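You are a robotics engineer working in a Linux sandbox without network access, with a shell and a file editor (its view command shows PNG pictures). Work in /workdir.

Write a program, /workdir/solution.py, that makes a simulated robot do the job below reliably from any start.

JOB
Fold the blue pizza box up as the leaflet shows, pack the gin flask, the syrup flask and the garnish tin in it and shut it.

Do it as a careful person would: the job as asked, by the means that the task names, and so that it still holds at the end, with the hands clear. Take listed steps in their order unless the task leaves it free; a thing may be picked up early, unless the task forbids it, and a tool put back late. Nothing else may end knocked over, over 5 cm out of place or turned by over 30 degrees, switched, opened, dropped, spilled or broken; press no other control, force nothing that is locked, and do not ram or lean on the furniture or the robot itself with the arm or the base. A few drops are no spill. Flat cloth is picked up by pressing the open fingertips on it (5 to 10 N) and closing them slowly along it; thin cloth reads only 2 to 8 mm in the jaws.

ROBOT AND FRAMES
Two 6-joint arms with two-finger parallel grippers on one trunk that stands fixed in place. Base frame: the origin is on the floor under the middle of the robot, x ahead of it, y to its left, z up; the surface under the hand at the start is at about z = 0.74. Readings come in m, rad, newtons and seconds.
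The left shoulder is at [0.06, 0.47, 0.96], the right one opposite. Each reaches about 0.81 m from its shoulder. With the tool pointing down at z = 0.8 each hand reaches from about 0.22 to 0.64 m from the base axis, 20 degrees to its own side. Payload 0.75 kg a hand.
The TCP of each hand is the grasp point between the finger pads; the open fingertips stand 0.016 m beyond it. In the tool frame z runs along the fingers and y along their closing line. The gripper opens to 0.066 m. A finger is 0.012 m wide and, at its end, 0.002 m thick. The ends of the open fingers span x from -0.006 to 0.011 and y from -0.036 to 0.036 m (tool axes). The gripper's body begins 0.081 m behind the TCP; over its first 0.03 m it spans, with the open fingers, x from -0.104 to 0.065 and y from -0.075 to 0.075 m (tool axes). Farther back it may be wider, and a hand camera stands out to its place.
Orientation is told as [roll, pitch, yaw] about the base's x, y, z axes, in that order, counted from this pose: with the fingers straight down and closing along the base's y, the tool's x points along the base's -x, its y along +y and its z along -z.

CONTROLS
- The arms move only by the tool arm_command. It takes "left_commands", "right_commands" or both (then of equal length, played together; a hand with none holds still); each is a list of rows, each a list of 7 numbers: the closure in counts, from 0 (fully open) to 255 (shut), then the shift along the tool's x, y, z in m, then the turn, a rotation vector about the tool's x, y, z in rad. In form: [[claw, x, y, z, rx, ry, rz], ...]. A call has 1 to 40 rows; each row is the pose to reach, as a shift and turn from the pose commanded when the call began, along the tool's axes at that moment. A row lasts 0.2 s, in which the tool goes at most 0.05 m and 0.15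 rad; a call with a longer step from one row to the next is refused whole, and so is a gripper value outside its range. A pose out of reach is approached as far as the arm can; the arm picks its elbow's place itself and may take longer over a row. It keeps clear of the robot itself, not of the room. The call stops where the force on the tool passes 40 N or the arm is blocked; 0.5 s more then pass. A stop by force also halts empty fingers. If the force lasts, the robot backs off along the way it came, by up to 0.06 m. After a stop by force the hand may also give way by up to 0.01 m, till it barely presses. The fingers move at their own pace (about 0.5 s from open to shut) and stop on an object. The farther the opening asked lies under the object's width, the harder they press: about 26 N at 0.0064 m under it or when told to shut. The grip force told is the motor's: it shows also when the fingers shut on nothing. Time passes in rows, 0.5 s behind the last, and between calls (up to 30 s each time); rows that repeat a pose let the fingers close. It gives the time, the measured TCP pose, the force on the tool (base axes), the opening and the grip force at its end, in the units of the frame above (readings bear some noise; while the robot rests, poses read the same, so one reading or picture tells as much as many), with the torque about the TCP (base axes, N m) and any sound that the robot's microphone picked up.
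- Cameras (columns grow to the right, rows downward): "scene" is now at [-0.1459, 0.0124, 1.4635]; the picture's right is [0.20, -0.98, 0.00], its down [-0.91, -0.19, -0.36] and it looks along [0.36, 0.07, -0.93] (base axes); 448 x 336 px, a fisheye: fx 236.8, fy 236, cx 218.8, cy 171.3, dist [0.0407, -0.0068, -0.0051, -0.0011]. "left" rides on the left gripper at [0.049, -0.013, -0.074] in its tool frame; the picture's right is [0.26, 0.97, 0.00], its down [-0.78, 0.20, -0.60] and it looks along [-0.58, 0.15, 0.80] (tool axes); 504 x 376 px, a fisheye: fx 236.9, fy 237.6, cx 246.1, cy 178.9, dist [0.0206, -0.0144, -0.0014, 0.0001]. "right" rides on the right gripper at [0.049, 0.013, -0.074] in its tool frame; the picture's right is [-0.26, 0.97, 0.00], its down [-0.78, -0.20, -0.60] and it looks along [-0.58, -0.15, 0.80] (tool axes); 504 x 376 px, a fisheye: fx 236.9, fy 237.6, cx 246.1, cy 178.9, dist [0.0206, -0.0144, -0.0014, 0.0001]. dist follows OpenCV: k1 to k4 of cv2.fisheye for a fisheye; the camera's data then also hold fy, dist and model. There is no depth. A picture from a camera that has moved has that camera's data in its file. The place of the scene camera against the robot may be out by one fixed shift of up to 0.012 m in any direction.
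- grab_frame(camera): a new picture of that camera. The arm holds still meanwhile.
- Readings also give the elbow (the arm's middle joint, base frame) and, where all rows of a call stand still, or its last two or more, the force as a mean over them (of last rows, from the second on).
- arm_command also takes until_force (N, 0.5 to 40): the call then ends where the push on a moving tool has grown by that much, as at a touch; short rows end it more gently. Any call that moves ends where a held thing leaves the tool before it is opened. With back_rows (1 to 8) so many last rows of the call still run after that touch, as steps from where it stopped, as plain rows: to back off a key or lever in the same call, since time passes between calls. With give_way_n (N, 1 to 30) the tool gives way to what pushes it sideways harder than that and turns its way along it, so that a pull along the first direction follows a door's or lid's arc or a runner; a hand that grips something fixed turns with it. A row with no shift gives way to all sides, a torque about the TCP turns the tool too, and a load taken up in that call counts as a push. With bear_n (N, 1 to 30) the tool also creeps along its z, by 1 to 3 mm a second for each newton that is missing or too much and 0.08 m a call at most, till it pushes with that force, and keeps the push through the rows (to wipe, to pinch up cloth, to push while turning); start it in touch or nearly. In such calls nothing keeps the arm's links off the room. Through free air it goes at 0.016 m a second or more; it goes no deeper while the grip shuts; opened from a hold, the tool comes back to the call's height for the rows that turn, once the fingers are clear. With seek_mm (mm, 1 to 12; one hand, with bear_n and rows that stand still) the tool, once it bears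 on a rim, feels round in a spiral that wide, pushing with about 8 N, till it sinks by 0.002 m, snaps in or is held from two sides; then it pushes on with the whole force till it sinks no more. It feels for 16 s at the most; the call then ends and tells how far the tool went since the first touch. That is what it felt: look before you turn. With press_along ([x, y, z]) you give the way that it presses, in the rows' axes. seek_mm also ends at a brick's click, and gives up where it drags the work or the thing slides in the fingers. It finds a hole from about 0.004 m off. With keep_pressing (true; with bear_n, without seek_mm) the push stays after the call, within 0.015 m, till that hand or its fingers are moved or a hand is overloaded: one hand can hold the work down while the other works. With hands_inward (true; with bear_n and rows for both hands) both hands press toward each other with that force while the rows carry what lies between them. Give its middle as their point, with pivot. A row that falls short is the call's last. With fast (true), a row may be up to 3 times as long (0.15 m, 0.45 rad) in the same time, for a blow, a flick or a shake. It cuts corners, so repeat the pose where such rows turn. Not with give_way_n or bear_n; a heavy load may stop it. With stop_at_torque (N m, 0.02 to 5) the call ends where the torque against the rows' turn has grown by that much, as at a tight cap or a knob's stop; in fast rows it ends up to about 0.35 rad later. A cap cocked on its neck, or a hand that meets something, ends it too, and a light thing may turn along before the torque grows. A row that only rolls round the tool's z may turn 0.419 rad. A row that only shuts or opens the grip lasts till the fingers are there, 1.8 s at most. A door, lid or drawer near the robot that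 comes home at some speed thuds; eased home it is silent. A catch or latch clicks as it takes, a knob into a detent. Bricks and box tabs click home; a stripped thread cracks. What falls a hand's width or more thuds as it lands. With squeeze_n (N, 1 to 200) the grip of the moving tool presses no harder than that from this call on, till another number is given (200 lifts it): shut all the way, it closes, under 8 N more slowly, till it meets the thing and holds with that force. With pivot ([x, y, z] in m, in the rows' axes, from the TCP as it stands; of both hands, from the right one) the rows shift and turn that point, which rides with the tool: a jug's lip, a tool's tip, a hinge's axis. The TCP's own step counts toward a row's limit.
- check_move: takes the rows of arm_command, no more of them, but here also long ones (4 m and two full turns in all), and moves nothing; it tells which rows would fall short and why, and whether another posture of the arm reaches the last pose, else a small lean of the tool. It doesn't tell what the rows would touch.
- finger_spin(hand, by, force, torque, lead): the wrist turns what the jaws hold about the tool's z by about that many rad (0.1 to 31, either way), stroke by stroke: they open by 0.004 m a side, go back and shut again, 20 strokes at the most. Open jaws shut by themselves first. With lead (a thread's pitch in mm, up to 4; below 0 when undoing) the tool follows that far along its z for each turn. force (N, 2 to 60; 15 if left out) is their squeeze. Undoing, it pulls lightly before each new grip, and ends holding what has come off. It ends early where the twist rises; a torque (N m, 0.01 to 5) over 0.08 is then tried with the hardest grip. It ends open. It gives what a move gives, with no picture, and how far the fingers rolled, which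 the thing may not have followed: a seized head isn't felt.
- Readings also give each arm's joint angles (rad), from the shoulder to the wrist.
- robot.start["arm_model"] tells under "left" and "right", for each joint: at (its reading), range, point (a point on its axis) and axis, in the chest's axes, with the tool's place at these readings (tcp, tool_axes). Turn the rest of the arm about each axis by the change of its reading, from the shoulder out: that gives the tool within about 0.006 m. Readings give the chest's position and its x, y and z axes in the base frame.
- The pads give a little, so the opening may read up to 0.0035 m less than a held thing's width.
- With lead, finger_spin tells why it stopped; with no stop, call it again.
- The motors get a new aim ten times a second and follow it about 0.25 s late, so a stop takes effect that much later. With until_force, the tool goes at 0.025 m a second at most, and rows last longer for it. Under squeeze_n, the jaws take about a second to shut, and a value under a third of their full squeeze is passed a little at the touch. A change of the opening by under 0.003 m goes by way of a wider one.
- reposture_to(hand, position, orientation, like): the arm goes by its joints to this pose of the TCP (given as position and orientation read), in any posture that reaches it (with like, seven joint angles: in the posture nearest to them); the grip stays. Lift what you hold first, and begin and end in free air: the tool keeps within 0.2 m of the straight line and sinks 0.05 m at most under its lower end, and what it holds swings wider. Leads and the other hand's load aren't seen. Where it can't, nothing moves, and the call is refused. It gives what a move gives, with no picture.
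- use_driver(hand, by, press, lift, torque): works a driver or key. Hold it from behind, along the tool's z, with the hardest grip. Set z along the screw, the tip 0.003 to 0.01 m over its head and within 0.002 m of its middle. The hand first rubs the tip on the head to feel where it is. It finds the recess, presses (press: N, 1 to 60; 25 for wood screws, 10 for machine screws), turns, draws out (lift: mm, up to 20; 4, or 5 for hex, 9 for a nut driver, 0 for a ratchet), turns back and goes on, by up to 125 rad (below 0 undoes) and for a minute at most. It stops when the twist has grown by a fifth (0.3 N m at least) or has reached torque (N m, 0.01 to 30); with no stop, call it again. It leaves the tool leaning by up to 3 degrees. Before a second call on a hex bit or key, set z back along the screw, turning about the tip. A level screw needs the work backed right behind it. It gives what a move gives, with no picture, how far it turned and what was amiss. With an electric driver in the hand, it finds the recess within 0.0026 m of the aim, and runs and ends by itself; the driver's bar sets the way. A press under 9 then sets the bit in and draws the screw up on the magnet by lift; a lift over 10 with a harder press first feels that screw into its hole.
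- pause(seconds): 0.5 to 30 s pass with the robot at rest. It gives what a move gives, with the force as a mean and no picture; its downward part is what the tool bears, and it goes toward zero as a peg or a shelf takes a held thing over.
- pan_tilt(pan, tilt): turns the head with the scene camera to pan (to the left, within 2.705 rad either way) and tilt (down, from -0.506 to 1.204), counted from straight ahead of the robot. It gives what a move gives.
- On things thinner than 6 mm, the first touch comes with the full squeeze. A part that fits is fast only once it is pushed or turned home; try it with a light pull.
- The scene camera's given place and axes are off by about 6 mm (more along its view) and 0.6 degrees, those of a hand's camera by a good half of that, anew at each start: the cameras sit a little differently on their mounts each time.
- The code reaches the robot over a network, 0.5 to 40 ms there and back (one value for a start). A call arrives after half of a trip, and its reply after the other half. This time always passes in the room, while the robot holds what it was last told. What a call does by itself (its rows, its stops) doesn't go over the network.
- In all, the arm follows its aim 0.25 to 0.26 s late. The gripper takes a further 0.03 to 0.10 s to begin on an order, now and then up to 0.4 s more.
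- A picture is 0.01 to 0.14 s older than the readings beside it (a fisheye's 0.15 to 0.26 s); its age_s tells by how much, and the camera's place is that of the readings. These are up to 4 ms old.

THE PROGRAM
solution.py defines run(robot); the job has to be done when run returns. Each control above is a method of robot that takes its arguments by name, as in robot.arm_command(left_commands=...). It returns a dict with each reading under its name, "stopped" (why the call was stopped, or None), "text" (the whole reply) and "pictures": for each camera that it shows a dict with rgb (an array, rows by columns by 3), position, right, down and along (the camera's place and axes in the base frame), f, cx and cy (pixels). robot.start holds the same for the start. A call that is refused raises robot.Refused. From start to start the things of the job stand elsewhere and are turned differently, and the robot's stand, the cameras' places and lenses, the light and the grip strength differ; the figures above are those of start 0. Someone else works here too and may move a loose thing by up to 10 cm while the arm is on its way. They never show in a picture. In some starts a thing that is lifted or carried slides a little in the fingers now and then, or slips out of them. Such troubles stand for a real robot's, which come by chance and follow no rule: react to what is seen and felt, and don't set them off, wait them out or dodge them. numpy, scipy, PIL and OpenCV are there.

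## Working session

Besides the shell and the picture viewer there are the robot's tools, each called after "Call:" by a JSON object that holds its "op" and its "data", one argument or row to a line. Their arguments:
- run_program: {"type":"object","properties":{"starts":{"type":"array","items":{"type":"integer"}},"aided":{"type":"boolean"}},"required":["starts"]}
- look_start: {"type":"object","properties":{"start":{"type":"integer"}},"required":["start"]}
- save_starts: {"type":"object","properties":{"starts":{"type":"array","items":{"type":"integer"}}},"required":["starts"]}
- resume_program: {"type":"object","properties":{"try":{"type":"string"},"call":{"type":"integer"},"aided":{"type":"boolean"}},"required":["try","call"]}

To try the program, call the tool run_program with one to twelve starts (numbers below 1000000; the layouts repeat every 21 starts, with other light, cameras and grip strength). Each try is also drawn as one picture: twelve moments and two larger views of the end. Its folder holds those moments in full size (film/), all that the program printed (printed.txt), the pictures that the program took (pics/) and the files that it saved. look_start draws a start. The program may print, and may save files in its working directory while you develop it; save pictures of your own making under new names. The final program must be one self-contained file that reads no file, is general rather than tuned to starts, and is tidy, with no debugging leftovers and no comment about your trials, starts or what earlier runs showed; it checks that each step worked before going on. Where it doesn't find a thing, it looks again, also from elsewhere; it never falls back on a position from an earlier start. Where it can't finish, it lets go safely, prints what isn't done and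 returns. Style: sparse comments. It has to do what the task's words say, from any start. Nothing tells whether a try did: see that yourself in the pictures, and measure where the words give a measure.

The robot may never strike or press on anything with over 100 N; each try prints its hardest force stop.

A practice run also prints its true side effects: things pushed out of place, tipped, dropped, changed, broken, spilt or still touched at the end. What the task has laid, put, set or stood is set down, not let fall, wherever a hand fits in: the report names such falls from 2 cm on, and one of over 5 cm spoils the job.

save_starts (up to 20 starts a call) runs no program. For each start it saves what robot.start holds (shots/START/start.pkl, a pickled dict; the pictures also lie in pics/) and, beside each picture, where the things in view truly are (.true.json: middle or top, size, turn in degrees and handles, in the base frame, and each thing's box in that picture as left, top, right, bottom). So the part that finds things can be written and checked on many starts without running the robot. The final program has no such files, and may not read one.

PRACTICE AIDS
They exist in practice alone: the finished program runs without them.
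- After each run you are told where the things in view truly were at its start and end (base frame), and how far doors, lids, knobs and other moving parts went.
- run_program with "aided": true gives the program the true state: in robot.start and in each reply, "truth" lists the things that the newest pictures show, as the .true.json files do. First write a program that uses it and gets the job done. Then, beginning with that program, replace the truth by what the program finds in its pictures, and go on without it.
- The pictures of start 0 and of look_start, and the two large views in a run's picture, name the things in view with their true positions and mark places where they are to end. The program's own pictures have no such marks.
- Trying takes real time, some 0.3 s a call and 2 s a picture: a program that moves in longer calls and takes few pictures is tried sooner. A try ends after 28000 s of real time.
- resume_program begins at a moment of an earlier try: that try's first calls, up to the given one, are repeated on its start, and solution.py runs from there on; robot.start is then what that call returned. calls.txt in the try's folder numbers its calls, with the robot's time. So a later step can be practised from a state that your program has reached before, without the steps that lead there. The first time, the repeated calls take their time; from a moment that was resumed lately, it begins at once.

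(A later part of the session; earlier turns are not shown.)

```bash
cd /workdir && cat see.py dev.py mk.py sm.py o.sh pv.py dry.py
```

```text
FINGERS = [[(-62, -38), (-80, -44), (-190, 35), (-280, 40), (-280, 220), (-85, 220)],
           [(66, -74), (215, -45), (280, -52), (280, 220), (185, 220), (66, -48)]]
STRIP = np.arange(-8, 8.1, 0.5)
TAPER = np.exp(-STRIP ** 2 / 32) / np.exp(-STRIP ** 2 / 32).sum()


def clear_view(cam, name, opening=OPEN, loaded=False):
    """Where the picture shows the room, not the fingers, their load or the lens's rim."""
    mask = np.zeros(cam.rgb.shape[:2], np.uint8)
    cv2.circle(mask, tuple(map(int, cam.c)), 250, 1, -1)
    for finger, way in zip(FINGERS, (1, -1)) if name in SIDE else []:
        P = np.array(finger, float)
        shift = way * (OPEN - opening) * np.outer(1200 + 8 * np.maximum(P[:, 1], 0), [1, -0.22])
        cv2.fillPoly(mask, [np.int32((P + shift) * [SIDE[name], 1] + cam.c)], 0)
    if loaded:
        cv2.ellipse(mask, tuple(map(int, cam.c - [0, 20])), (85, 150), -14 * SIDE[name], 0, 360, 0, -1)
    return mask.astype(np.float32)


def blueness(rgb):
    f = cv2.GaussianBlur(rgb.astype(np.float32), (0, 0), 0.6)
    return np.clip(5 * (f[..., 2] - f[..., 0]) / (f[..., 2] + f[..., 0] + 16), -1, 1)


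def cast(cam, prisms, frames, uv):
    rays = (cam.ray(uv.reshape(-1, 2)) @ cam.R.T).astype(np.float32)
    hits = np.array([(np.full(len(rays), 8.0), -np.ones(len(rays)))] + [p.hit(frames[p.part], cam.p, rays) for p in prisms])
    first = hits[:, 0].argmin(0)
    return [v.reshape(uv.shape[:-1]) for v in (*hits[first, :, np.arange(len(rays))].T, first - 1)]


class Edges:
    """Short lines across the model's visible edges, and how well the picture matches each at each shift."""

    def __init__(self, cam, image, prisms, frames, reach, gap):
        self.cam = cam
        P = np.vstack([apply(frames[p.part], p.marks) for p in prisms])
        uv = cam.project(P)
        way = cam.project(np.vstack([apply(frames[p.part], p.marks + p.ways) for p in prisms])) - uv
        length = np.linalg.norm(way, axis=1) + 1e-9
        keep = np.diff(np.floor(np.cumsum(length) / gap), prepend=0) > 0
        keep &= sample(cv2.dilate(cam.view, np.ones((21, 21))), uv[:, None])[:, 0] > 0.5
        i = np.flatnonzero(keep)
        source = np.concatenate([[k] * len(p.marks) for k, p in enumerate(prisms)])
        if len(i):
            depth, _, first = cast(cam, prisms, frames, uv[i])
            i = i[(depth > np.linalg.norm(P[i] - cam.p, axis=1) - 0.008) | (first == source[i]) & (prisms is BOX)]
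        if not len(i):
            raise Failed('the thing is out of view')
        n = np.c_[-way[i, 1], way[i, 0]] / length[i, None]
        T = cast(cam, prisms, frames, uv[i, None] + n[:, None] * STRIP[:, None])[1]
        T = gaussian_filter1d(T, 1.6, axis=1, mode='nearest')
        T -= (T @ TAPER)[:, None]
        power = T ** 2 @ TAPER
        ok = power > min(0.3, power.max())
        i, self.n, T = i[ok], n[ok], T[ok] * TAPER / power[ok, None]
        self.uv = uv[i]
        self.parts = list(dict.fromkeys(p.part for p in prisms))
        self.owner = np.array([self.parts.index(p.part) for p in prisms])[source[i]]
        self.local = np.vstack([p.marks for p in prisms])[i]
        self.shifts = np.arange(-reach, reach + 0.1, 0.5)
        U = self.uv[:, None] + self.n[:, None] * np.arange(-reach - 8, reach + 8.1, 0.5)[:, None]
        seen = sliding_window_view(sample(cam.view, U), len(STRIP), 1)[..., 6:-6].min(2) > 0.9
        match = np.einsum('idk,ik->id', sliding_window_view(sample(image, U), len(STRIP), 1), T)
        self.seen, self.match = seen, np.clip(match, 0, 1.2) * seen

    def moved(self, frames):
        M = np.array([frames[part] for part in self.parts])[self.owner]
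        return ((self.cam.project(np.einsum('nij,nj->ni', M[:, :3, :3], self.local) + M[:, :3, 3]) - self.uv) * self.n).sum(1)

    def at(self, table, d):
        k = np.rint((d - self.shifts[0]) * 2).astype(int)
        return np.where((k >= 0) & (k < table.shape[1]), table[np.arange(len(table)), np.clip(k, 0, table.shape[1] - 1)], 0)

    def climb(self, J, x0, X, blurs):
        """Draws each row of X toward the matching edges near it, against a unit prior."""
        m = self.match
        peaks = np.pad(m[:, 1:-1] * (m[:, 1:-1] >= m[:, 2:]) * (m[:, 1:-1] > m[:, :-2]), ((0, 0), (1, 1))) ** 2
        for blur in blurs:
            G = np.exp(-(self.shifts[:, None] - self.shifts) ** 2 / (2 * blur ** 2))
            mass = peaks @ G
            aim = peaks * self.shifts @ G / (mass + 1e-9)
            for _ in range(3):
                d = (X - x0) @ J.T
                w = self.at(mass / (mass + 0.15), d) / max(blur, 2.0) ** 2
                H = (J.T * w[:, None]) @ J + np.eye(len(x0))
                X = np.linalg.solve(H, ((w * (self.at(aim, d) + J @ x0)) @ J)[..., None])[..., 0]
        score = self.at(mass, (X - x0) @ J.T).sum(1) - (X ** 2).sum(1)
        return X[score.argmax()], H[score.argmax()]


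def fit(cam, image, prisms, frames_at, size, reaches=(45, 20, 8), gap=6):
    """The unit-prior parameters x for which frames_at(x) matches the picture, their covariance and the edges."""
    x, rng = np.zeros(size), np.random.default_rng(0)
    for k, reach in enumerate(reaches):
        edges = Edges(cam, image, prisms, frames_at(x), reach, gap)
        J = np.array([edges.moved(frames_at(x + 0.01 * e)) * 100 for e in np.eye(size)]).T
        X = x + rng.normal(size=(60 if k < len(reaches) - 1 else 1, size)) / (1 + 2 * k)
        X[0] = x
        x, H = edges.climb(J, x, X, [b for b in (10, 6, 3.5, 2, 1.2) if b <= max(2, reach / 4)])
    d = edges.moved(frames_at(x))
    edges.found = np.max([edges.at(edges.match, d + k) for k in (-1, 0, 1)], 0) > 0.3
    edges.shown = edges.at(edges.seen, d) > 0
    return x, np.linalg.inv(H), edges


def planar(x, y, yaw):
    return pose([x, y, TABLE], Rz(yaw))


def twist(v, about):
    R = expR(v[3:])
    return pose(about - R @ about + v[:3], R)


class Sight:
    """The box fitted to one picture: B as this camera sees it, place for the world, angles and their spreads."""

    def __init__(self, cam, B, angles, free, slack, error, about, **kw):
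        scale = np.r_[slack, error, np.radians(list(free.values()))]

        def state(x):
            v = x * scale
            place = pose([v[0], v[1], 0]) @ B @ pose([0, 0, 0], Rz(v[2]))
            return place, twist(v[3:9], about) @ place, {**angles, **{k: angles.get(k, 0) + math.degrees(a) for k, a in zip(free, v[9:])}}

        def frames_at(x):
            _, Bx, ax = state(x)
            return {k: Bx @ F for k, F in panel_frames(ax).items()}

        x, cov, self.edges = fit(cam, blueness(cam.rgb), BOX, frames_at, len(scale), **kw)
        self.place, self.B, self.angles = state(x)
        self.spread = dict(zip(free, np.sqrt(np.diag(cov))[9:] * list(free.values())))
        self.found, self.shown = int(self.edges.found.sum()), int(self.edges.shown.sum())
        self.odd = float(x @ x)
        self.score = 1.5 * self.found - 0.5 * self.shown - self.odd


CELL = 0.003
GRID = np.stack(np.meshgrid(np.arange(0.1, 0.85, CELL), np.arange(-0.75, 0.48, CELL), indexing='ij'), -1)
DISC = [(24 * cos(a), 24 * sin(a)) for a in range(0, 360, 30)]
FLASK = [(19, -46), (19, 22), (9, 28), (9, 46), (-9, 46), (-9, 28), (-19, 22), (-19, -46)]
ITEMS = {'garnish tin': DISC, 'gin flask': FLASK, 'syrup flask': FLASK}
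SOLIDS = {'tin': [Prism(0, DISC, 23, 24, [1] * 14, [24])],
          'flask': [Prism(0, FLASK[:3] + FLASK[5:], 1, 21, [1] * 8, [1, 21]), Prism(0, FLASK[2:6], 3, 19, [1] * 6, [3, 19])]}


def from_above(cam, image, z):
    return sample(image, cam.project(np.dstack([GRID, np.full(GRID.shape[:2], TABLE + z)])))


def cells(P):
    return np.int32(np.rint((np.asarray(P)[..., 1::-1] - GRID[0, 0, ::-1]) / CELL))


def footprint(outline, T):
    return apply(T, np.c_[outline, np.zeros(len(outline))] / 1000)


def paint(shapes, margin=0.0):
    mask = np.zeros(GRID.shape[:2], np.uint8)
    for P in shapes:
        cv2.fillConvexPoly(mask, cv2.convexHull(cells(P)), 1)
    return cv2.distanceTransform(1 - mask, cv2.DIST_L2, 5) * CELL <= margin


def box_shapes(B, angles):
    F = panel_frames(angles)
    return [apply(B @ F[p.part], p.corners) for p in BOX]


def best_match(image, mask, centre, turns, allowed, ring=3):
    """Where, and turned by how much about its centre, the mask fits the image best: x, y, turn and score."""
    c = cells(centre)
    r = int(np.abs(np.argwhere(mask)[:, ::-1] - c).max() * 1.2) + ring + 3
    best = (0, 0, 0, -9)
    for turn in turns:
        M = cv2.getRotationMatrix2D(tuple(map(float, c)), turn, 1)
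        M[:, 2] += r - c
        inner = cv2.warpAffine(mask.astype(np.float32), M, (2 * r + 1, 2 * r + 1))
        rim = cv2.dilate(inner, np.ones((2 * ring + 1,) * 2)) - inner
        score = cv2.filter2D(image, -1, inner / inner.sum() - rim / rim.sum(), borderType=cv2.BORDER_CONSTANT) / 2
        at = np.unravel_index(np.where(allowed, score, -9).argmax(), score.shape)
        best = max(best, (*GRID[at], D(turn), score[at]), key=lambda b: b[3])
    return best


def near(centre, radius):
    return np.linalg.norm(GRID - centre[:2], axis=2) < radius


def tones(cam):
    """How much each pixel looks like wood and like each of the items, from -1 to 1."""
    f = np.log(cv2.GaussianBlur(cam.rgb.astype(np.float32), (0, 0), 0.6) + 8)
    u, v, top = f[..., 1] - f[..., 0], f[..., 2] - f[..., 1], f.max(2)
    warm = (u + v < -0.2) & (top > 4.7) & (np.abs(u - v / 1.9) < 0.15)
    if warm.sum() < 200:
        raise Failed('the table is out of view')
    lime = u - v / 1.9 - np.median((u - v / 1.9)[warm])
    shade = np.median((u + v)[warm])
    fold = lambda *parts: np.clip(np.min(parts, 0), -1, 1).astype(np.float32)
    flask = fold((lime - 0.17) / 0.12, (-0.05 - v) / 0.1, (top - 3.3) / 0.3)
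    pale = fold((u + v - 0.55 * shade) / (-0.25 * shade), (0.22 - u - v) / 0.1, (0.15 - lime) / 0.08, (top - 4.0) / 0.3)
    wood = fold((0.4 * shade - u - v) / 0.05, (0.13 - np.abs(lime)) / 0.05, (top - np.median(top[warm]) + 0.8) / 0.2)
    return {'wood': wood, 'flask': flask, 'green': fold((u - 0.03) / 0.08, flask), 'tin': np.where(top > 4.3, pale, pale * 0.2)}


def table_top(cam):
    wood = cv2.morphologyEx(np.uint8(from_above(cam, tones(cam)['wood'], 0) > 0), cv2.MORPH_OPEN, np.ones((3, 3)))
    _, labels, stats, _ = cv2.connectedComponentsWithStats(wood)
    return paint([GRID[np.isin(labels, 1 + np.flatnonzero(stats[1:, 4] > 0.2 * stats[1:, 4].max()))]])


def leaflet(cam, allowed):
    """What the leaflet hides of the table; its near rim is the leaflet's foot."""
    paper = np.uint8((from_above(cam, tones(cam)['tin'], 0) > 0) & (GRID[..., 0] > 0.45) & allowed)
    _, labels, stats, _ = cv2.connectedComponentsWithStats(cv2.morphologyEx(paper, cv2.MORPH_OPEN, np.ones((3, 3))))
    wide = 1 + np.flatnonzero(stats[1:, 4] > 500)
    return paint([GRID[np.isin(labels, wide)]] if len(wide) else [])


def find_box(cam, B, angles, turns, radius):
    """The box's most likely places within the radius of B, one for each list of turns."""
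    mask = paint([cam.on_plane(cam.project(P), TABLE) for P in box_shapes(B, angles)])
    image = from_above(cam, blueness(cam.rgb), 0)
    found = [best_match(image, mask, B[:3, 3], some, near(B[:3, 3], radius), 6) for some in turns]
    return [pose([x, y, TABLE], Rz(turn) @ B[:3, :3]) for x, y, turn, _ in found]


def find_items(cam, allowed):
    found, here, tone = {}, planar(0.4, 0, 0), tones(cam)
    flasks, green = (from_above(cam, tone[k] * cam.view, 0.014) for k in ('flask', 'green'))
    shape = paint([footprint(FLASK[:2] + FLASK[6:], here), footprint(FLASK[2:6], here)])
    for _ in range(2):
        x, y, turn, score = best_match(flasks, shape, here[:3, 3], range(0, 360, 10), allowed)
        if score > 0.35:
            body = paint([footprint(FLASK, planar(x, y, turn))])
            found.setdefault('gin flask' if green[body].mean() > -0.6 else 'syrup flask', planar(x, y, turn))
            flasks[body] = -1
    x, y, _, score = best_match(from_above(cam, tone['tin'] * cam.view, 0.022), paint([footprint(DISC, here)]), here[:3, 3], [0], allowed, 4)
    if score > 0.4:
        found['garnish tin'] = planar(x, y, 0)
    return found


def fit_item(cam, name, T):
    kind = name.split()[1]
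    state = lambda x: pose([0.005 * x[0], 0.005 * x[1], 0]) @ T @ pose([0, 0, 0], Rz(x[2] * 0.1 * (kind == 'flask')))
    return state(fit(cam, tones(cam)[kind], SOLIDS[kind], lambda x: {0: state(x)}, 3, (20, 8), 3)[0])


def face_points(outline):
    P = np.array(outline, np.float32)
    grid = np.stack(np.meshgrid(*map(np.arange, P.min(0), P.max(0) + 0.1, (2.0, 2.0))), -1).reshape(-1, 2)
    way = np.roll(P, -1, 0) - P
    inside = ((grid[:, None] - P) * (way[:, ::-1] * [-1, 1])).sum(2).min(1) > -1e-3
    return np.c_[grid[inside], np.full(inside.sum(), 3)] / 1000


FACES = {name: face_points(panel[3]) for name, panel in PANELS.items()}
FINGER = np.array([(x, y, 16 - s) for s in (0, 12, 24, 36, 48) for x in (-4 - s / 8, 3.5, 10 + s / 8) for y in (0, 1.5 + 0.31 * s, 3 + 0.62 * s)]) / 1000
BODY = np.array([(x, y, -81) for x in range(-104, 70, 13) for w in [75 if abs(x) < 30 else 30] for y in np.linspace(-w, w, 7)]) / 1000


def box_heights(B, angles):
    F = panel_frames(angles)
    P = np.vstack([apply(B @ F[name], points) for name, points in FACES.items()])
    H = np.zeros(GRID.shape[:2], np.float32)
    np.maximum.at(H, spots(P), np.float32(P[:, 2] - TABLE))
    return H


def spots(P):
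    return tuple(np.clip(cells(P)[:, ::-1], 0, np.array(GRID.shape[:2]) - 1).T)


def clearance(H, T, opening):
    """How far the hand at T stays above the heights H."""
    finger = FINGER + [0, opening / 2, 0]
    P = apply(T, np.vstack([finger, finger * [1, -1, 1], BODY]))
    return (P[:, 2] - TABLE - H[spots(P)]).min()


# ---------------- development harness
import pickle, base64, builtins, sys, traceback, time, zlib
np.set_printoptions(suppress=True, linewidth=220, precision=1)
NAMES = {'left side': ('side', 1), 'right side': ('side', -1), 'front wall': 'front', 'wall top': 'top', 'inner wall': 'inner', 'back wall': 'back', 'lid': 'lid', 'lid flap': 'flap',
         'left lid wing': ('wing', 1), 'right lid wing': ('wing', -1), 'left front ear': ('ear', 1, 1), 'left back ear': ('ear', 1, -1), 'right front ear': ('ear', -1, 1), 'right back ear': ('ear', -1, -1)}
def short(k): return k if isinstance(k, str) else k[0][0] + ''.join('+' if s > 0 else '-' for s in k[1:])
def say(*a):
    with open('out.txt', 'a') as f: builtins.print(*a, file=f)
def where():
    f, out = sys._getframe(1), []
    while f:
        n = f.f_lineno
        for name, lo, hi in SPANS:
            if lo < n <= hi and f.f_code.co_filename == where.__code__.co_filename and f.f_code.co_name not in ('send', 'pause', 'frame', '<lambda>', 'both', '<genexpr>'): out.append('%s:%d' % (f.f_code.co_name, n - lo))
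        f = f.f_back
    return '<'.join(out[:2])
class Spy:
    def __init__(s, robot):
        s.robot, s.start, s.Refused = robot, robot.start, robot.Refused
        s.st = dict(calls=0, true={}, told={}, B=None, tb=None, things={}, start=None); s.log = []; s.g = None
    def note(s, r, kind, kw):
        st = s.st
        for t in r.get('truth', []):
            n = t['name'].replace('blue pizza box ', ''); st['things'][n] = t
            if 'now' in t and n in NAMES: st['true'][NAMES[n]] = t['now']
            if n == 'blue pizza box': st['B'] = planar(*t['centre'][:2], D(t['yaw'] - 180)); st['tb'] = (round(t['centre'][0] * 1000), round(t['centre'][1] * 1000), round(t['yaw'] % 360 - 180), t['tilt'])
        now = {k: round(v, 1 if abs(v) < 4 else None) for k, v in st['true'].items()}
        ch = ['%s=%s' % (short(k), v) for k, v in now.items() if abs(v - st['told'].get(k, 0)) > (0.9 if abs(v) < 4 else 1.5)]
        st['told'].update({k: v for k, v in now.items() if '%s=%s' % (short(k), v) in ch})
        pos = {'box': st['tb'], **{n[:3]: (*[round(c * 1000) for c in t['centre'][:2]], round(t['yaw']), t['tilt'], round(t['centre'][2] * 1000 - 740)) for n, t in st['things'].items() if n in ITEMS}}
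        for n, v in pos.items():
            if v and (n not in st['told'] or np.abs(np.subtract(v, st['told'][n])).max() > 2): ch.append('%s=%s' % (n, ','.join(map(str, v)))); st['told'][n] = v
        x = ''
        for h in SIDE:
            if h + '_commands' in kw and st['B'] is not None and s.g:
                T = pose(r[h + '_position'], rpy2R(r[h + '_orientation']))
                x += ' %s%s o%.0f f%.1f' % (h[0], np.round(apply(np.linalg.inv(st['B']) @ T, getattr(s.g, h).spot) * 1000).astype(int).tolist(), r[h + '_opening'] * 1000, r[h + '_grasp_force'])
        extra = [l[:160] for l in r.get('text', '').split('\n') if l and not l.startswith(('t:', 'left_', 'right_', 'left joints', 'right joints', 'chest', 'head', 'stops so far'))] if kind in ('arm_command', 'pause') else []
        if kind == 'arm_command' or ch or extra: say('#%d %s%s' % (st['calls'], where(), x.replace(', ', ' ')), *ch, *['!' + e for e in extra])
    def __getattr__(s, kind):
        def call(**kw):
            r = getattr(s.robot, kind)(**kw); s.st['calls'] += 1; s.note(r, kind, kw)
            return {k: v for k, v in r.items() if k != 'truth'}
        return call
    def picture(s, cam, **kw):
        d = dict(vars(cam)); d['rgb'] = cv2.imencode('.png', cam.rgb)[1]; d['view'] = zlib.compress(np.uint8(cam.view).tobytes())
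        s.log.append(dict(call=s.st['calls'], cam=d, where=where(), true=dict(s.st['true']), trueB=s.st['B'], things=dict(s.st['things']), **kw))
def spy_on(spy):
    match, items, fit1 = Job.match, find_items, fit_item
    def m(g, cam, places, slack, error, about, share, **kw):
        args = dict(places=places, slack=slack, error=error, about=about, kw=kw, angles=dict(g.angles), doubt=dict(g.doubt), options=list(g.options)); before = dict(g.angles)
        b = match(g, cam, places, slack, error, about, share, **kw); st = spy.st
        spy.picture(cam, args=args, fit=b and (b.B, b.angles))
        x = 'NO MATCH'
        if b:
            x = '%d/%d odd%.0f' % (b.found, b.shown, b.odd)
            if st['B'] is not None:
                X = apply(np.linalg.inv(b.B), about); e = lambda B: np.round((apply(B, X) - apply(st['B'], X)) * 1000).astype(int).tolist()
                x += ' local%s world%s %.0f' % (e(b.B), np.round((b.place - st['B'])[:2, 3] * 1000).astype(int).tolist(), (heading(b.place) - heading(st['B']) + 180) % 360 - 180)
            x += ' ' + ' '.join('%s:%.0f(%s)' % (short(k), g.angles[k], '%.0f' % st['true'][k] if k in st['true'] else '?') for k in g.doubt if k in args['options'][0] or abs(g.angles[k] - st['true'].get(k, g.angles[k])) > 5) + (' UNSURE' if g.options[0] else '')
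        say('   see #%d %s %s' % (st['calls'], where(), x.replace(', ', ' ')))
        return b
    def err(n, T):
        t = spy.st['things'].get(n)
        return '%s%s' % (n[:3], [round(v) for v in ((*(T[:2, 3] - t['centre'][:2]) * 1000, ((heading(T) - t['yaw'] + 180) % 360 - 180) * ('tin' not in n)) if t else (*T[:2, 3] * 1000, heading(T)))])
    def fi(cam, allowed):
        out = items(cam, allowed); spy.picture(cam, items=out)
        say('   items #%d' % spy.st['calls'], where(), *[err(n, T).replace(', ', ' ') for n, T in out.items()]); return out
    def f1(cam, name, T):
        out = fit1(cam, name, T); spy.log[-1]['item'] = (name, out); say('   item', err(name, out).replace(', ', ' ')); return out
    Job.match = m; globals().update(find_items=fi, fit_item=f1)
    Failed.__init__ = lambda e, *a: (Exception.__init__(e, *a), say('   FAILED', where(), *a) if 'out of view' not in a[0] else 0)[0]
def run(robot):
    spy = Spy(robot); spy_on(spy); g = Job(spy); spy.g = g; first = 0
    if STATE:
        st = pickle.loads(zlib.decompress(base64.b64decode(STATE))); first = st.pop('step'); spy.st = st.pop('spy')
        for h in SIDE: vars(getattr(g, h)).update(st.pop(h))
        vars(g).update(st)
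    else: spy.note(robot.start, 'start', {})
    try:
        for k, (what, done, step) in list(enumerate(STEPS))[first:]:
            st = {n: v for n, v in vars(g).items() if n not in ('robot', 'last', 'left', 'right')}
            st.update({h: {n: v for n, v in vars(getattr(g, h)).items() if n != 'rig'} for h in SIDE}, step=k, spy=spy.st)
            pickle.dump(st, open('cp_%d.pkl' % k, 'wb')); say('-- %d %s: call %d t %.0f' % (k, what, spy.st['calls'], g.last['t']))
            if k == UNTIL: break
            def counted(g, n=[0]):
                n[0] += 1
                if n[0] > TRIES: raise KeyboardInterrupt
                step(g)
            trouble = attempt(g, done, counted)
            if trouble: say('GAVE UP', what, trouble); break
        else: say('-- DONE t %.0f' % g.last['t'])
    except KeyboardInterrupt: say('GAVE UP', what, 'tries')
    except Exception: say('CRASH', traceback.format_exc())
    finally:
        spy.grab_frame(camera='scene'); say('END', ' '.join('%s=%.0f' % (short(k), v) for k, v in spy.st['true'].items()))
        pickle.dump(spy.log, open('log.pkl', 'wb'))
# usage: mk.py final | mk.py UNTIL TRIES [RUN STEP]
import sys,base64,pickle,glob,zlib
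FILES=('kin.py','cam.py','model.py','arm.py','see.py','core.py','fold.py','lid.py','items.py','main.py')
def source(dev=True):
    src='';spans=[]
    for f in FILES:
        n=src.count('\n'); src+=open(f).read()
        if f in FILES[5:9]: spans.append((f,n,src.count('\n')))
    return src+(open('dev.py').read()+f'\nSPANS = {spans!r}\n' if dev else '')
if __name__=='__main__':
    a=sys.argv[1:]; st=''
    if a[0]=='final': open('solution.py','w').write(source(False)); sys.exit()
    if len(a)>2:
        d=glob.glob(f'runs/{a[2]}*')[0]; b=open(f'{d}/cp_{a[3]}.pkl','rb').read(); st=base64.b64encode(zlib.compress(b)).decode(); print('resume',d,'call',pickle.loads(b)['spy']['calls'])
    open('solution.py','w').write(source()+f'STATE, UNTIL, TRIES = {st!r}, {int(a[0])}, {int(a[1])}\n')
# usage: sm.py RUN : anomalies and the state after each step
import sys,glob,re
for d in sorted(glob.glob(f'runs/{sys.argv[1]}*')):
    print('==',d[5:]); st={}; out=[]; step=''; last=None
    KEY={1:['box'],2:['s+'],3:['s-'],4:['s-','s+'],5:['e++','e-+','e+-','e--'],6:['front'],7:['front','top','inner'],8:[],9:['back','lid'],10:['w+'],11:['w-'],12:['flap','back'],13:['flap','back','lid'],14:['gar'],15:['gin'],16:['syr'],17:['box']}
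    for l in open(d+'/out.txt'):
        l=l.rstrip()
        if l.startswith('#'):
            st.update(re.findall(r' ([a-z+-]+)=(\S+)',l)); last=l.split()[0]
            if 'click' in l: out.append('click%d'%l.count('click'))
            for x in l.split(' !')[1:]:
                if 'held thing' not in x and 'click' not in x: out.append('\n   %s %s !%s\n'%(last,l.split()[1],x[:110]))
        elif l.startswith('-- ') or l.startswith('END'):
            if step!='' and step in KEY: out.append('%d:%s'%(step,'/'.join(st.get(k,'?') for k in KEY[step])))
            m=re.match(r'-- (\d+)',l); step=int(m[1]) if m else ''
            if not m: out.append('\n  '+l)
        elif 'FAILED' in l or 'GAVE' in l or 'CRASH' in l or 'Error' in l or 'NO MATCH' in l: out.append('\n   %s %s\n'%(last,l.strip()[:150]))
    print('  '+' '.join(out).replace('\n \n','\n'))
# usage: o.sh [run-glob] [from-step] : compact log
for d in $(ls -d runs/${1:-*} | tail -${3:-1}); do echo $d; sed -n "/^-- ${2:-}/,\$p" $d/out.txt | sed 's/<[a-z_]*:[0-9]*//; s/ f0\.[0-2]//g; s/ o66//g; s/look:[0-9]* //; s/; the commanded pose is now the measured one//' | grep -Ev '^#[0-9]+ (park|press):[0-9]+ [lr]\[[^]]*\]( o[0-9]+)?$' | cut -c1-170; done
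# usage: pv.py RUN scale cols call... : logged pictures with fit (yellow) / prior (magenta); suffix n = no overlay
import sys,glob,pickle,zlib
from mk import source
exec(source(False)+open('draw.py').read())
def load(run): return pickle.load(open(glob.glob(f'runs/{run}*/log.pkl')[0],'rb'))
def cam_of(e):
    c=Cam.__new__(Cam); vars(c).update(e['cam']); c.rgb=cv2.imdecode(c.rgb,1); c.view=np.frombuffer(zlib.decompress(c.view),np.uint8).reshape(c.rgb.shape[:2]).astype(np.float32); return c
fr=lambda B,a:{k:B@F for k,F in panel_frames(a).items()}
if __name__=='__main__':
    K=float(sys.argv[2]); ims=[]
    for n in sys.argv[4:]:
        run,_,n=n.rpartition(':'); L=load(run or sys.argv[1])
        e=[e for e in L if e['call']==int(n.rstrip('n'))][-1]; c=cam_of(e); rot=c.rgb.shape[1]==504
        if n[-1]=='n': im=overlay(c,BOX,None,None,K,n,rot)
        elif 'args' in e:
            A=e['args']; im=overlay(c,BOX,e['fit'] and fr(*e['fit']),None,K,n,rot,None if e['fit'] else fr(A['places'][0],{**A['angles'],**A['options'][0]}))
        else:
            its=dict([e['item']]) if 'item' in e else e['items']; P=[];F={}
            for k,T in its.items():
                for p in SOLIDS[k.split()[1]]: q=Prism.__new__(Prism); vars(q).update(vars(p),part=k); P.append(q); F[k]=T
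            im=overlay(c,P,F or None,None,K,n,rot)
        ims.append(im)
    sheet(ims,int(sys.argv[3]))
# usage: dry.py layouts... : reach / leaflet check without the robot
import sys,pickle,time
from mk import source
from lay import layout
exec(source()+"STATE=''\n")
say=builtins.print
Failed.__init__=lambda e,*a:(Exception.__init__(e,*a),print('    FAILED',where(),*a))[0]
class Mock:
    class Refused(Exception): pass
    def __init__(s,i):
        s.start=pickle.load(open(f'shots/{i}/start.pkl','rb')); s.r=dict(s.start,text='',stopped=None); s.T,s.P=layout(i)
    def arm_command(s,**kw):
        for h in SIDE:
            if h+'_commands' in kw:
                a=getattr(g,h); T=fk(h,a.q); s.r[h+'_position']=T[:3,3]; s.r[h+'_orientation']=Rot.from_matrix(T[:3,:3]@R0).as_euler('xyz'); s.r[h+'_opening']=OPEN*(1-a.grip/255); s.r[h+'_grasp_force']=15; s.r[h+'_joint angles']=np.insert(a.q,2,0)
        s.r['t']+=.2*len(list(kw.values())[0])+.5; s.n=getattr(s,'n',0)+1
        return dict(s.r)
    def pause(s,seconds): s.r['t']+=seconds; return dict(s.r)
plan0=Arm.plan
def plan(a,T,*r):
    out=plan0(a,T,*r); w=where()
    d=np.linalg.norm(T[:3,3]-T[:3,2]*L3-shoulder(a.h)); c=clearance(g.room-(g.room<.001),T,OPEN*(1-a.grip/255))
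    if d>.592: warn[w+' far']=max(warn.get(w+' far',0),round(d*1000))
    if c<0: warn[w+' room']=min(warn.get(w+' room',0),round(c*1000))
    if np.abs(a.q[[3,5]]).max()>2.9: warn[w+' wrist']=round(np.abs(a.q[[3,5]]).max(),2)
    if abs(a.q[4])<.12: warn[w+' sing']=round(a.q[4],2)
    return out
Arm.plan=plan; Arm.pinch=lambda a,*r:a.jaws(0)
def look(g,*a,**k): g.options=[{}]; return g.B
Job.look=look; Job.watch=lambda g,*a:look(g) is not None; Job.survey=lambda g:g.park()
def spot(g,a,n): return True
holds=lambda a,n:True
sd=set_down
def set_down(a,T,name): sd(a,T,name); V and print('    ',a.h,name,np.round(T[:2,3]*1000),'lean %.0f'%math.degrees(math.acos(-T[2,2])))
V='-v' in sys.argv; last=int(sys.argv[sys.argv.index('-u')+1]) if '-u' in sys.argv else 99
for i in [int(x) for x in sys.argv[1:(sys.argv+['-v']).index('-u' if '-u' in sys.argv else '-v')]]:
    m=Mock(i); g=Job(m); warn={}; b=m.T['blue pizza box']; g.B=planar(*b['centre'][:2],D(b['yaw']-180)); t0=time.time()
    g.items={n:planar(*m.T[n]['centre'][:2],D(m.T[n]['yaw'])) for n in ITEMS}
    cam=Cam(m.P[-1]); cam.view=clear_view(cam,'scene'); B=find_box(cam,g.B,{},[[0]],.05)[0]; cam.p+=(g.B-Sight(cam,B,{},{},(.008,.008,.05),(0,0,.008,0,0,0),B[:3,3],gap=3,reaches=(12,6)).B)[:3,3]
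    map_table(g,cam); g.park(); g.clicks=2; print(i)
    for what,done,step in STEPS[1:last]:
        try:
            for k in range(3):
                if not done(g): step(g)
            if not done(g): print('   NOT DONE',what)
            if 'ready' in what and in_the_way(g): print('   in the way',in_the_way(g))
        except Failed as e: break
    print('   t %.0f calls %d cpu %.0f'%(m.r['t'],m.n,time.time()-t0),warn)
```

```bash
cd /workdir && python3 sm.py 073 && sh o.sh 073_start14 5 | sed -n 1,45p
```

```text
== 073_start14
  
   #26 FAILED set_down:86<carry:70 the syrup flask slipped from the fingers
   #69 press:27<drag:59 !stopped in row 4 (right hand): the force on the tool passed its limit at 45 N (the readings are from after the
   #69 FAILED press:27<drag:59 stopped in row 4 (right hand): the force on the tool passed its limit at 45 N (the readings are from after the stop); the comm
 1:358,-144,-5,0 2:95 3:19 
   #189 fold_side:190 !stopped in row 12 (right hand): the force on the tool passed its limit at 40 N (the readings are from after th
   #189 FAILED fold_side:190 stopped in row 12 (right hand): the force on the tool passed its limit at 40 N (the readings are from after the stop); the comman
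 4:93/90 
   #293 see #295 look:85<fold_ears:237 NO MATCH
   #293 see #295 look:85<fold_ears:237 NO MATCH
   #296 see #298 look:85<fold_ears:228 NO MATCH
   #296 see #298 look:85<fold_ears:228 NO MATCH
   #296 FAILED look:89<fold_ears:228 the box is not where it was
   #336 FAILED fold_ears:229 the right hand cannot reach [ 0.2 -0.2  0.8]
   #374 see #376 look:85<fold_ears:237 NO MATCH
   #407 see #409 look:85<fold_ears:237 NO MATCH
 5:84/86/85/75 6:13 click2 7:90/80/98 8: 9:0.1/49 10:52 11:54 12:67/3.5 13:104/0.9/50 14:370,-81,39,2,16 15:395,-8,-179,0,14 16:333,-12,-178,0,14 
   #712 see #714 look:85<shut:170 NO MATCH
   #712 see #714 look:85<shut:170 NO MATCH
   #712 FAILED look:89<shut:170 the box is not where it was
   #736 see #738 look:85<shut:170 NO MATCH
   #736 see #738 look:85<shut:170 NO MATCH
   #736 FAILED look:89<shut:170 the box is not where it was
   #760 see #762 look:85<shut:170 NO MATCH
   #770 shut:183 !stopped in row 12 (right hand): the force on the tool passed its limit at 40 N (the readings are from after th
   #770 FAILED shut:183 stopped in row 12 (right hand): the force on the tool passed its limit at 40 N (the readings are from after the stop); the commanded p
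   #791 see #793 look:85<shut:154 NO MATCH
   #791 see #793 look:85<shut:154 NO MATCH
   #791 FAILED look:89<shut:154 the box is not where it was
   #795 GAVE UP shut the lid tries
 17:359,-40,-2,0 
  END s+=91 e++=90 front=90 inner=95 top=84 e+-=84 back=0 s-=90 e--=78 w+=15 lid=70 flap=104 w-=19 e-+=90
== 073_start18
  1:349,-142,-13,0 2:95 3:18 4:95/88 5:86/86/87/87 6:15 
   #405 squeeze:277<roll_front:303 !stopped in row 4 (left hand): the force on the tool passed its limit at 40 N (the readings are from after the 
   #405 FAILED squeeze:277<roll_front:303 stopped in row 4 (left hand): the force on the tool passed its limit at 40 N (the readings are from after the stop);
 7:90/78/101 click2 8: 9:7/43 10:50 11:54 12:51/0.0 
   #513 flatten_flap:117 !stopped in row 16 (right hand): the force on the tool passed its limit at 46 N (the readings are from after th
   #513 FAILED flatten_flap:117 stopped in row 16 (right hand): the force on the tool passed its limit at 46 N (the readings are from after the stop); the com
   #537 flatten_flap:119 !stopped in row 4 (right hand): the force on the tool passed its limit at 47 N (the readings are from after the
   #537 FAILED flatten_flap:119 stopped in row 4 (right hand): the force on the tool passed its limit at 47 N (the readings are from after the stop); the comm
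 13:104/4/43 14:371,-70,-117,1,15 15:393,-1,-177,0,14 16:332,7,-178,0,14 
   #716 see #718 look:85<shut:170 NO MATCH
   #716 see #718 look:85<shut:170 NO MATCH
   #716 FAILED look:89<shut:170 the box is not where it was
   #740 see #742 look:85<shut:170 NO MATCH
   #740 see #742 look:85<shut:170 NO MATCH
   #740 FAILED look:89<shut:170 the box is not where it was
   #764 see #766 look:85<shut:170 NO MATCH
   #764 see #766 look:85<shut:170 NO MATCH
   #764 FAILED look:89<shut:170 the box is not where it was
   #788 see #790 look:85<shut:170 NO MATCH
   #788 see #790 look:85<shut:170 NO MATCH
   #788 FAILED look:89<shut:170 the box is not where it was
   #794 GAVE UP shut the lid tries
 17:363,-32,2,0 
  END s+=89 e-+=90 front=90 e++=90 back=12 top=82 e+-=82 s-=90 inner=97 e--=86 lid=65 w-=54 w+=50 flap=104
== 073_start3
  1:362,-136,-6,0 2:95 3:18 4:94/89 5:85/86/87/87 6:16 click2 7:90/81/98 8: 9:37/-0.6 10:54 11:55 12:73/31 13:104/32/-1.3 14:357,-85,-174,2,16 15:393,-26,-179,1,15 16:330,-26,-180,0,14 17:366,-42,0,0 
  -- DONE t 948 
  END front=90 s-=90 s+=90 top=83 back=90 e-+=90 inner=96 e++=90 e--=90 e+-=90 w-=88 flap=103 lid=92 w+=88
== 073_start8
  1:359,-138,-6,0 2:95 3:17 4:95/88 5:86/85/86/87 6:16 
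   #347 roll_front:305 !stopped in row 2 (left hand): the force on the tool passed its limit at 44 N (the readings are from after the 
   #347 FAILED roll_front:305 stopped in row 2 (left hand): the force on the tool passed its limit at 44 N (the readings are from after the stop); the command
 7:90/76/103 click2 8: 9:35/-0.7 10:54 11:56 12:76/28 13:104/31/-1.0 14:355,-79,-178,1,15 15:392,-19,178,0,14 
   #586 GAVE UP pack the syrup flask tries
 16:439,146,59,1,11 
  END s-=90 e-+=90 front=90 top=84 e--=87 back=30 inner=95 s+=90 e++=90 e+-=86 w-=56 lid=-2 flap=104 w+=54
runs/073_start14
-- 5 turn the ears in: call 236 t 411
#237 take_wall:77 r[79 -53 81] o40
#238 take_wall:77 r[91 -59 79] o40
   see #240 113/114 odd5 local[-1 0 0] world[0 -1] -1 e++:-35(-41)
#241 take_wall:79 r[89 -48 33] o40
#242 take_wall:80 r[91 -48 32] o2 f32.7 box=411,-109,-6,0
#243 slide:87 r[91 -49 32] o2 f33.1 box=358,-123,1,0
#244 bring:96 r[91 -49 32] o30
#245 bring:97 r[89 -50 81] o30
   see #248 163/164 odd6 local[3 2 1] world[2 0] -0 
#257 fold_ears:227 r[103 118 70] o50
   see #259 174/208 odd5 local[1 -3 0] world[1 -1] -0 
#260 fold_ears:229 r[106 116 41] o50
#261 fold_ears:230 r[107 116 40] o2 f32.9 e++=-30
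#262 fold_ears:232 r[66 77 38] o2 f33.4 s+=92 e++=123 inner=1.0 box=368,-135,7,0
#263 fold_ears:232 r[72 71 38] o2 f33.1 e++=140
#264 fold_ears:233 front=-0.5
#265 fold_ears:234 r[62 95 40] o2 f32.9 e++=84 inner=-0.1
#266 fold_ears:235 r[61 95 40] o20
#267 fold_ears:236 r[62 92 89]
   see #269 114/124 odd10 local[-5 -2 2] world[-11 6] -5 e++:84(83)
#270 fold_ears:227 r[-103 134 73] o50
   see #272 147/153 odd10 local[-2 0 -3] world[-10 0] -3 
#273 fold_ears:229 r[-106 118 37] o50
#274 fold_ears:230 r[-107 118 34] o2 f33.2 s-=90 e-+=-30
#275 fold_ears:232 r[-70 73 34] o2 f33.1 e-+=129
#276 fold_ears:232 r[-75 68 34] o2 f32.7 e-+=145
#278 fold_ears:234 r[-62 93 35] o2 f32.6 e-+=89
#279 fold_ears:235 r[-62 93 35] o20 e-+=86
#280 fold_ears:236 r[-61 91 85]
   see #282 253/264 odd8 local[1 -1 1] world[-5 -1] -2 e-+:88(86)
#283 fold_ears:227 r[94 -128 73] o50
   see #285 160/165 odd4 local[0 -2 1] world[-1 0] -1 
#286 fold_ears:229 r[105 -122 43] o50
#287 fold_ears:230 r[106 -120 41] o2 f33.2 e+-=-30
#288 fold_ears:232 r[62 -87 44] o2 f32.2 s+=89 e+-=103 box=417,-98,-22,1
#289 fold_ears:232 r[65 -79 43] o2 f32.6 e+-=119
#291 fold_ears:234 r[64 -108 42] o2 f33.1 e+-=62
#292 fold_ears:235 r[64 -107 43] o20
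#293 fold_ears:236 r[65 -110 95]
   see #295 NO MATCH
   see #295 NO MATCH
#296 fold_ears:227 r[-73 -208 76] o50
   see #298 NO MATCH
```

```bash
cd /workdir && cat lay.py && python3 lay.py; cat kin.py cam.py | head -140
```

```text
import pickle,glob,json,numpy as np
def layout(i):
    L=pickle.load(open(glob.glob(f'runs/00[67]_start{i}/log.pkl')[0],'rb')); T={}
    for f in glob.glob(f'shots/{i}/pics/*.true.json'):
        j=json.load(open(f))
        for t in (j if isinstance(j,list) else j['things']): T[t['name']]=t
    for e in L:
        for t in e.get('r',e).get('truth') or []: T[t['name']]=t
    P=[p for e in L for h,p in (e.get('r',e).get('pictures') or {}).items() if h=='scene']
    return T,P
if __name__=='__main__':
  for i in range(20):
    T,P=layout(i); b=T['blue pizza box']
    f=lambda n:'-' if n not in T else '%3.0f %4.0f %4.0f'%(T[n]['centre'][0]*1000,T[n]['centre'][1]*1000,T[n]['yaw'])
    print('%2d box %3.0f %4.0f %3.0f | gin'%(i,b['centre'][0]*1000,b['centre'][1]*1000,b['yaw']%360-180),f('gin flask'),'| syr',f('syrup flask'),'| tin',f('garnish tin')[:8],'| leaf',f('leaflet'))
  print(T['gin flask'],T['garnish tin'],[n for n in T if 'pizza' not in n])
 0 box 417 -132 -37 | gin 437  146   98 | syr 529  156 -178 | tin 310  158 | leaf -
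 1 box 417 -133  17 | gin 307  113   31 | syr 411  203 -164 | tin 555  180 | leaf -
 2 box 329 -241  -8 | gin 393  144  102 | syr 372   36   99 | tin 528   18 | leaf -
 3 box 352 -120  -6 | gin 299  174   25 | syr 469  218 -167 | tin 309  311 | leaf 643 -186  -92
 4 box 473 -176  19 | gin 304  150 -132 | syr 417   61  -45 | tin 536  184 | leaf -
 5 box 405 -280 -21 | gin 436   19   70 | syr 577   44 -108 | tin 573  -47 | leaf -
 6 box 345 -154  29 | gin 403  104  162 | syr 566  -17 -108 | tin 490  144 | leaf -
 7 box 445  -97  13 | gin 304  135  140 | syr 336  238   76 | tin 448  203 | leaf -
 8 box 457 -306 -10 | gin 511  -29   49 | syr 479   99    2 | tin 308  -48 | leaf -
 9 box 389 -175 -22 | gin 474  203 -139 | syr 467   75    1 | tin 337  147 | leaf -
10 box 330 -143  -5 | gin 379  106   73 | syr 369  230   65 | tin 486  151 | leaf -
11 box 444 -298  -3 | gin 377   82   84 | syr 424  -12  -96 | tin 594   79 | leaf -
12 box 321 -162 -10 | gin 354  230   14 | syr 596  126   80 | tin 452  112 | leaf -
13 box 391 -181 -14 | gin 504   51   31 | syr 320  194  -33 | tin 415  150 | leaf -
14 box 260 -151   1 | gin 426  145  151 | syr 318  132 -113 | tin 373  241 | leaf 653 -206 -100
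15 box 363 -332  -6 | gin 411  114  103 | syr 588  -61 -165 | tin 412  -70 | leaf -
16 box 457 -233   0 | gin 314  -10  -29 | syr 356  116   93 | tin 570  121 | leaf -
17 box 370 -305  29 | gin 338  -16 -109 | syr 527  112   76 | tin 449   31 | leaf 734 -270  -95
18 box 359 -283 -37 | gin 335  -41   72 | syr 375  103  160 | tin 591  -45 | leaf 721 -311  -97
19 box 441 -203  12 | gin 455  112 -111 | syr 427  247 -171 | tin 605  120 | leaf -
{'name': 'gin flask', 'centre': [0.455, 0.112, 0.751], 'size': [0.04, 0.093, 0.022], 'yaw': -111.0, 'tilt': 0, 'foot_top_z': [0.74, 0.762]} {'name': 'garnish tin', 'centre': [0.605, 0.12, 0.752], 'size': [0.048, 0.048, 0.024], 'yaw': -20.0, 'tilt': 0, 'foot_top_z': [0.74, 0.764]} ['gin flask', 'syrup flask', 'garnish tin', 'siphon spout']
import contextlib
import itertools
import math
import re
import numpy as np
from scipy.spatial.transform import Rotation as Rot

D = math.radians
R0 = np.diag([-1.0, 1.0, -1.0])
SIDE = {'left': -1.0, 'right': 1.0}
L1, L2, L3, A1 = 0.3059, 0.3, 0.1998, 0.1963


def Rx(a):
    c, s = math.cos(a), math.sin(a)
    return np.array([[1, 0, 0], [0, c, -s], [0, s, c]])


def Ry(a):
    c, s = math.cos(a), math.sin(a)
    return np.array([[c, 0, s], [0, 1, 0], [-s, 0, c]])


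def Rz(a):
    c, s = math.cos(a), math.sin(a)
    return np.array([[c, -s, 0], [s, c, 0], [0, 0, 1]])


def rpy2R(o):
    return Rz(o[2]) @ Ry(o[1]) @ Rx(o[0]) @ R0


def logR(R):
    return Rot.from_matrix(R).as_rotvec()


def expR(v):
    return Rot.from_rotvec(v).as_matrix()


def shoulder(h):
    return np.array([0.06, -0.47 * SIDE[h], 0.96])


def fk(h, q, jac=False):
    s = SIDE[h]
    S = shoulder(h)
    Ra = Rz(s * q[0])
    E = S + Ra @ Ry(q[1] + A1) @ [0, 0, L1]
    Rf = Ra @ Ry(q[1] + q[2])
    W = E + Rf[:, 2] * L2
    Rg = Rf @ Rz(s * q[3])
    R = Rg @ Ry(q[4]) @ Rz(s * q[5])
    p = W + R[:, 2] * L3
    if not jac:
        return pose(p, R)
    ax = [np.array([0, 0, s]), Ra[:, 1], Ra[:, 1], s * Rf[:, 2], Rg[:, 1], s * R[:, 2]]
    pt = [S, S, E, W, W, W]
    return R, np.array([np.r_[np.cross(a, p - o), a] for a, o in zip(ax, pt)]).T


def ik(h, T, near=None):
    s, R = SIDE[h], T[:3, :3]
    w = T[:3, 3] - R[:, 2] * L3 - shoulder(h)
    d = np.linalg.norm(w)
    if d > L1 + L2 - 1e-4:
        return None
    head = math.atan2(w[1], w[0])
    lean = math.atan2(math.hypot(w[0], w[1]), w[2])
    a = math.acos((L1 * L1 + d * d - L2 * L2) / (2 * L1 * d))
    b = math.acos((L2 * L2 + d * d - L1 * L1) / (2 * L2 * d))
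    q2 = lean - a - A1
    q3 = lean + b - q2
    M = (Rz(head) @ Ry(q2 + q3)).T @ R
    q5 = math.acos(np.clip(M[2, 2], -1, 1))
    q4 = math.atan2(M[1, 2], M[0, 2])
    q6 = math.atan2(M[2, 1], -M[2, 0])
    q = np.array([s * head, q2, q3, s * q4, q5, s * q6])
    if near is not None:
        wrap = lambda x: (x + math.pi) % (2 * math.pi) - math.pi
        alt = q * [1, 1, 1, 1, -1, 1] + [0, 0, 0, math.pi, 0, math.pi]
        cands = [near + wrap(c - near) for c in (q, alt)]
        q = min(cands, key=lambda c: np.abs(c - near).sum())
    return q


def q6(r, h):
    return np.delete(np.array(r[h + '_joint angles']), 2)
import cv2


class Cam:
    """A fisheye picture with its pose: R's columns are right, down, along."""

    def __init__(self, d):
        self.rgb = np.asarray(d['rgb'])
        self.p = np.array(d['position'], float)
        u, _, vt = np.linalg.svd(np.array([d['right'], d['down'], d['along']], float).T)
        self.R = u @ vt
        self.f = np.array([d['f'], d.get('fy', d['f'])], float)
        self.c = np.array([d['cx'], d['cy']], float)
        self.k = np.array(d.get('dist', [0, 0, 0, 0]), float)

    def bend(self, t):
        s, k = t * t, self.k
        return t * (1 + s * (k[0] + s * (k[1] + s * (k[2] + s * k[3]))))

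    def pixel(self, X):
        r = np.maximum(np.hypot(X[..., 0], X[..., 1]), 1e-9)
        t = np.minimum(np.arctan2(r, X[..., 2]), 1.35)
        return X[..., :2] * (self.bend(t) / r)[..., None] * self.f + self.c

    def project(self, P):
        return self.pixel((np.asarray(P, float) - self.p) @ self.R)

    def ray(self, uv):
        m = (np.asarray(uv, float) - self.c) / self.f
        r = np.maximum(np.linalg.norm(m, axis=-1), 1e-9)
        t = r.copy()
        for _ in range(6):
            t = np.minimum(t + r - self.bend(t), 1.4)
        return np.concatenate([m * (np.sin(t) / r)[..., None], np.cos(t)[..., None]], -1)

    def on_plane(self, uv, z):
        d = self.ray(uv) @ self.R.T
        return self.p + d * ((z - self.p[2]) / np.minimum(d[..., 2], -1e-3))[..., None]


def sample(img, uv):
    m = uv.astype(np.float32)
    return cv2.remap(img, m[..., 0], m[..., 1], cv2.INTER_LINEAR, borderMode=cv2.BORDER_CONSTANT)
```

```bash
cd /workdir && grep -E '^#(24[6-9]|25[0-6]) ' runs/073_start14/out.txt | cut -c1-150; for r in 073_start3 073_start8 073_start18 072_start12 072_start17; do echo $r; grep -E 'press:2[4-8]<fold_ears' runs/$r/out.txt | cut -c1-100 | tail -4; done; ls runs/073_start14/pics | sed -n 1,400p | tr '\n' ' ' | cut -c1-900
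```

```text
#246 press:22<fold_ears:218 l[7 171 56] o66 f0.1
#249 press:24<fold_ears:218 l[7 172 40] o66 f0.1
#250 press:25<fold_ears:218 l[6 172 31] o66 f0.0
#251 press:25<fold_ears:218 l[8 174 29] o66 f0.1
#252 press:25<fold_ears:218 l[6 174 29] o66 f0.1
#253 press:25<fold_ears:218 l[6 174 29] o66 f0.1
#254 press:26<fold_ears:218 l[9 169 22] o66 f0.0
#255 press:27<fold_ears:218 l[7 172 13] o66 f0.1
#256 press:28<fold_ears:218 l[5 173 12] o66 f0.0
073_start3
#151 press:25<fold_ears:218 l[5 181 15] o66 f0.1
#152 press:26<fold_ears:218 l[6 178 8] o66 f0.0
#153 press:27<fold_ears:218 l[7 179 8] o66 f0.1 box=358,-128,0,0
#154 press:28<fold_ears:218 l[7 179 8] o66 f0.1
073_start8
#228 press:25<fold_ears:218 l[2 178 13] o66 f0.1
#229 press:26<fold_ears:218 l[-1 178 8] o66 f1.1 front=-0.0
#230 press:27<fold_ears:218 l[0 178 8] o66 f0.4
#231 press:28<fold_ears:218 l[0 178 8] o66 f0.3
073_start18
#286 press:25<fold_ears:218 l[3 178 18] o66 f0.1
#287 press:26<fold_ears:218 l[4 178 11] o66 f0.4
#288 press:27<fold_ears:218 l[4 178 11] o66 f0.8 box=365,-127,-3,0
#289 press:28<fold_ears:218 l[4 179 11] o66 f0.1
072_start12
#176 press:25<fold_ears:210 l[-5 179 5] o66 f0.1
#177 press:26<fold_ears:210 l[-6 179 2] o66 f0.0 front=0.0
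#178 press:27<fold_ears:210 l[-5 178 2] o66 f0.2
#179 press:28<fold_ears:210 l[-5 179 2] o66 f0.0
072_start17
#219 press:25<fold_ears:210 l[2 186 9] o66 f0.1
#220 press:26<fold_ears:210 l[0 185 4] o66 f0.1
#221 press:27<fold_ears:210 l[0 184 3] o66 f0.1
#222 press:28<fold_ears:210 l[-1 184 3] o66 f0.1
000_left.json 000_left.png 000_right.json 000_right.png 000_scene.json 000_scene.png 004_left.json 004_left.png 005_right.json 005_right.png 008_scene.json 008_scene.png 012_right.json 012_right.png 014_scene.json 014_scene.png 015_scene.json 015_scene.png 016_scene.json 016_scene.png 020_left.json 020_left.png 036_scene.json 036_scene.png 037_scene.json 037_scene.png 040_left.json 040_left.png 054_left.json 054_left.png 058_left.json 058_left.png 074_left.json 074_left.png 079_right.json 079_right.png 088_scene.json 088_scene.png 089_scene.json 089_scene.png 092_right.json 092_right.png 102_left.json 102_left.png 117_scene.json 117_scene.png 122_left.json 122_left.png 135_right.json 135_right.png 157_right.json 157_right.png 173_right.json 173_right.png 175_scene.json 175_scene.png 176_scene.json 176_scene.png 179_right.json 179_right.png 186_left.json 186_left.png 205_right.json 205_ri
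```

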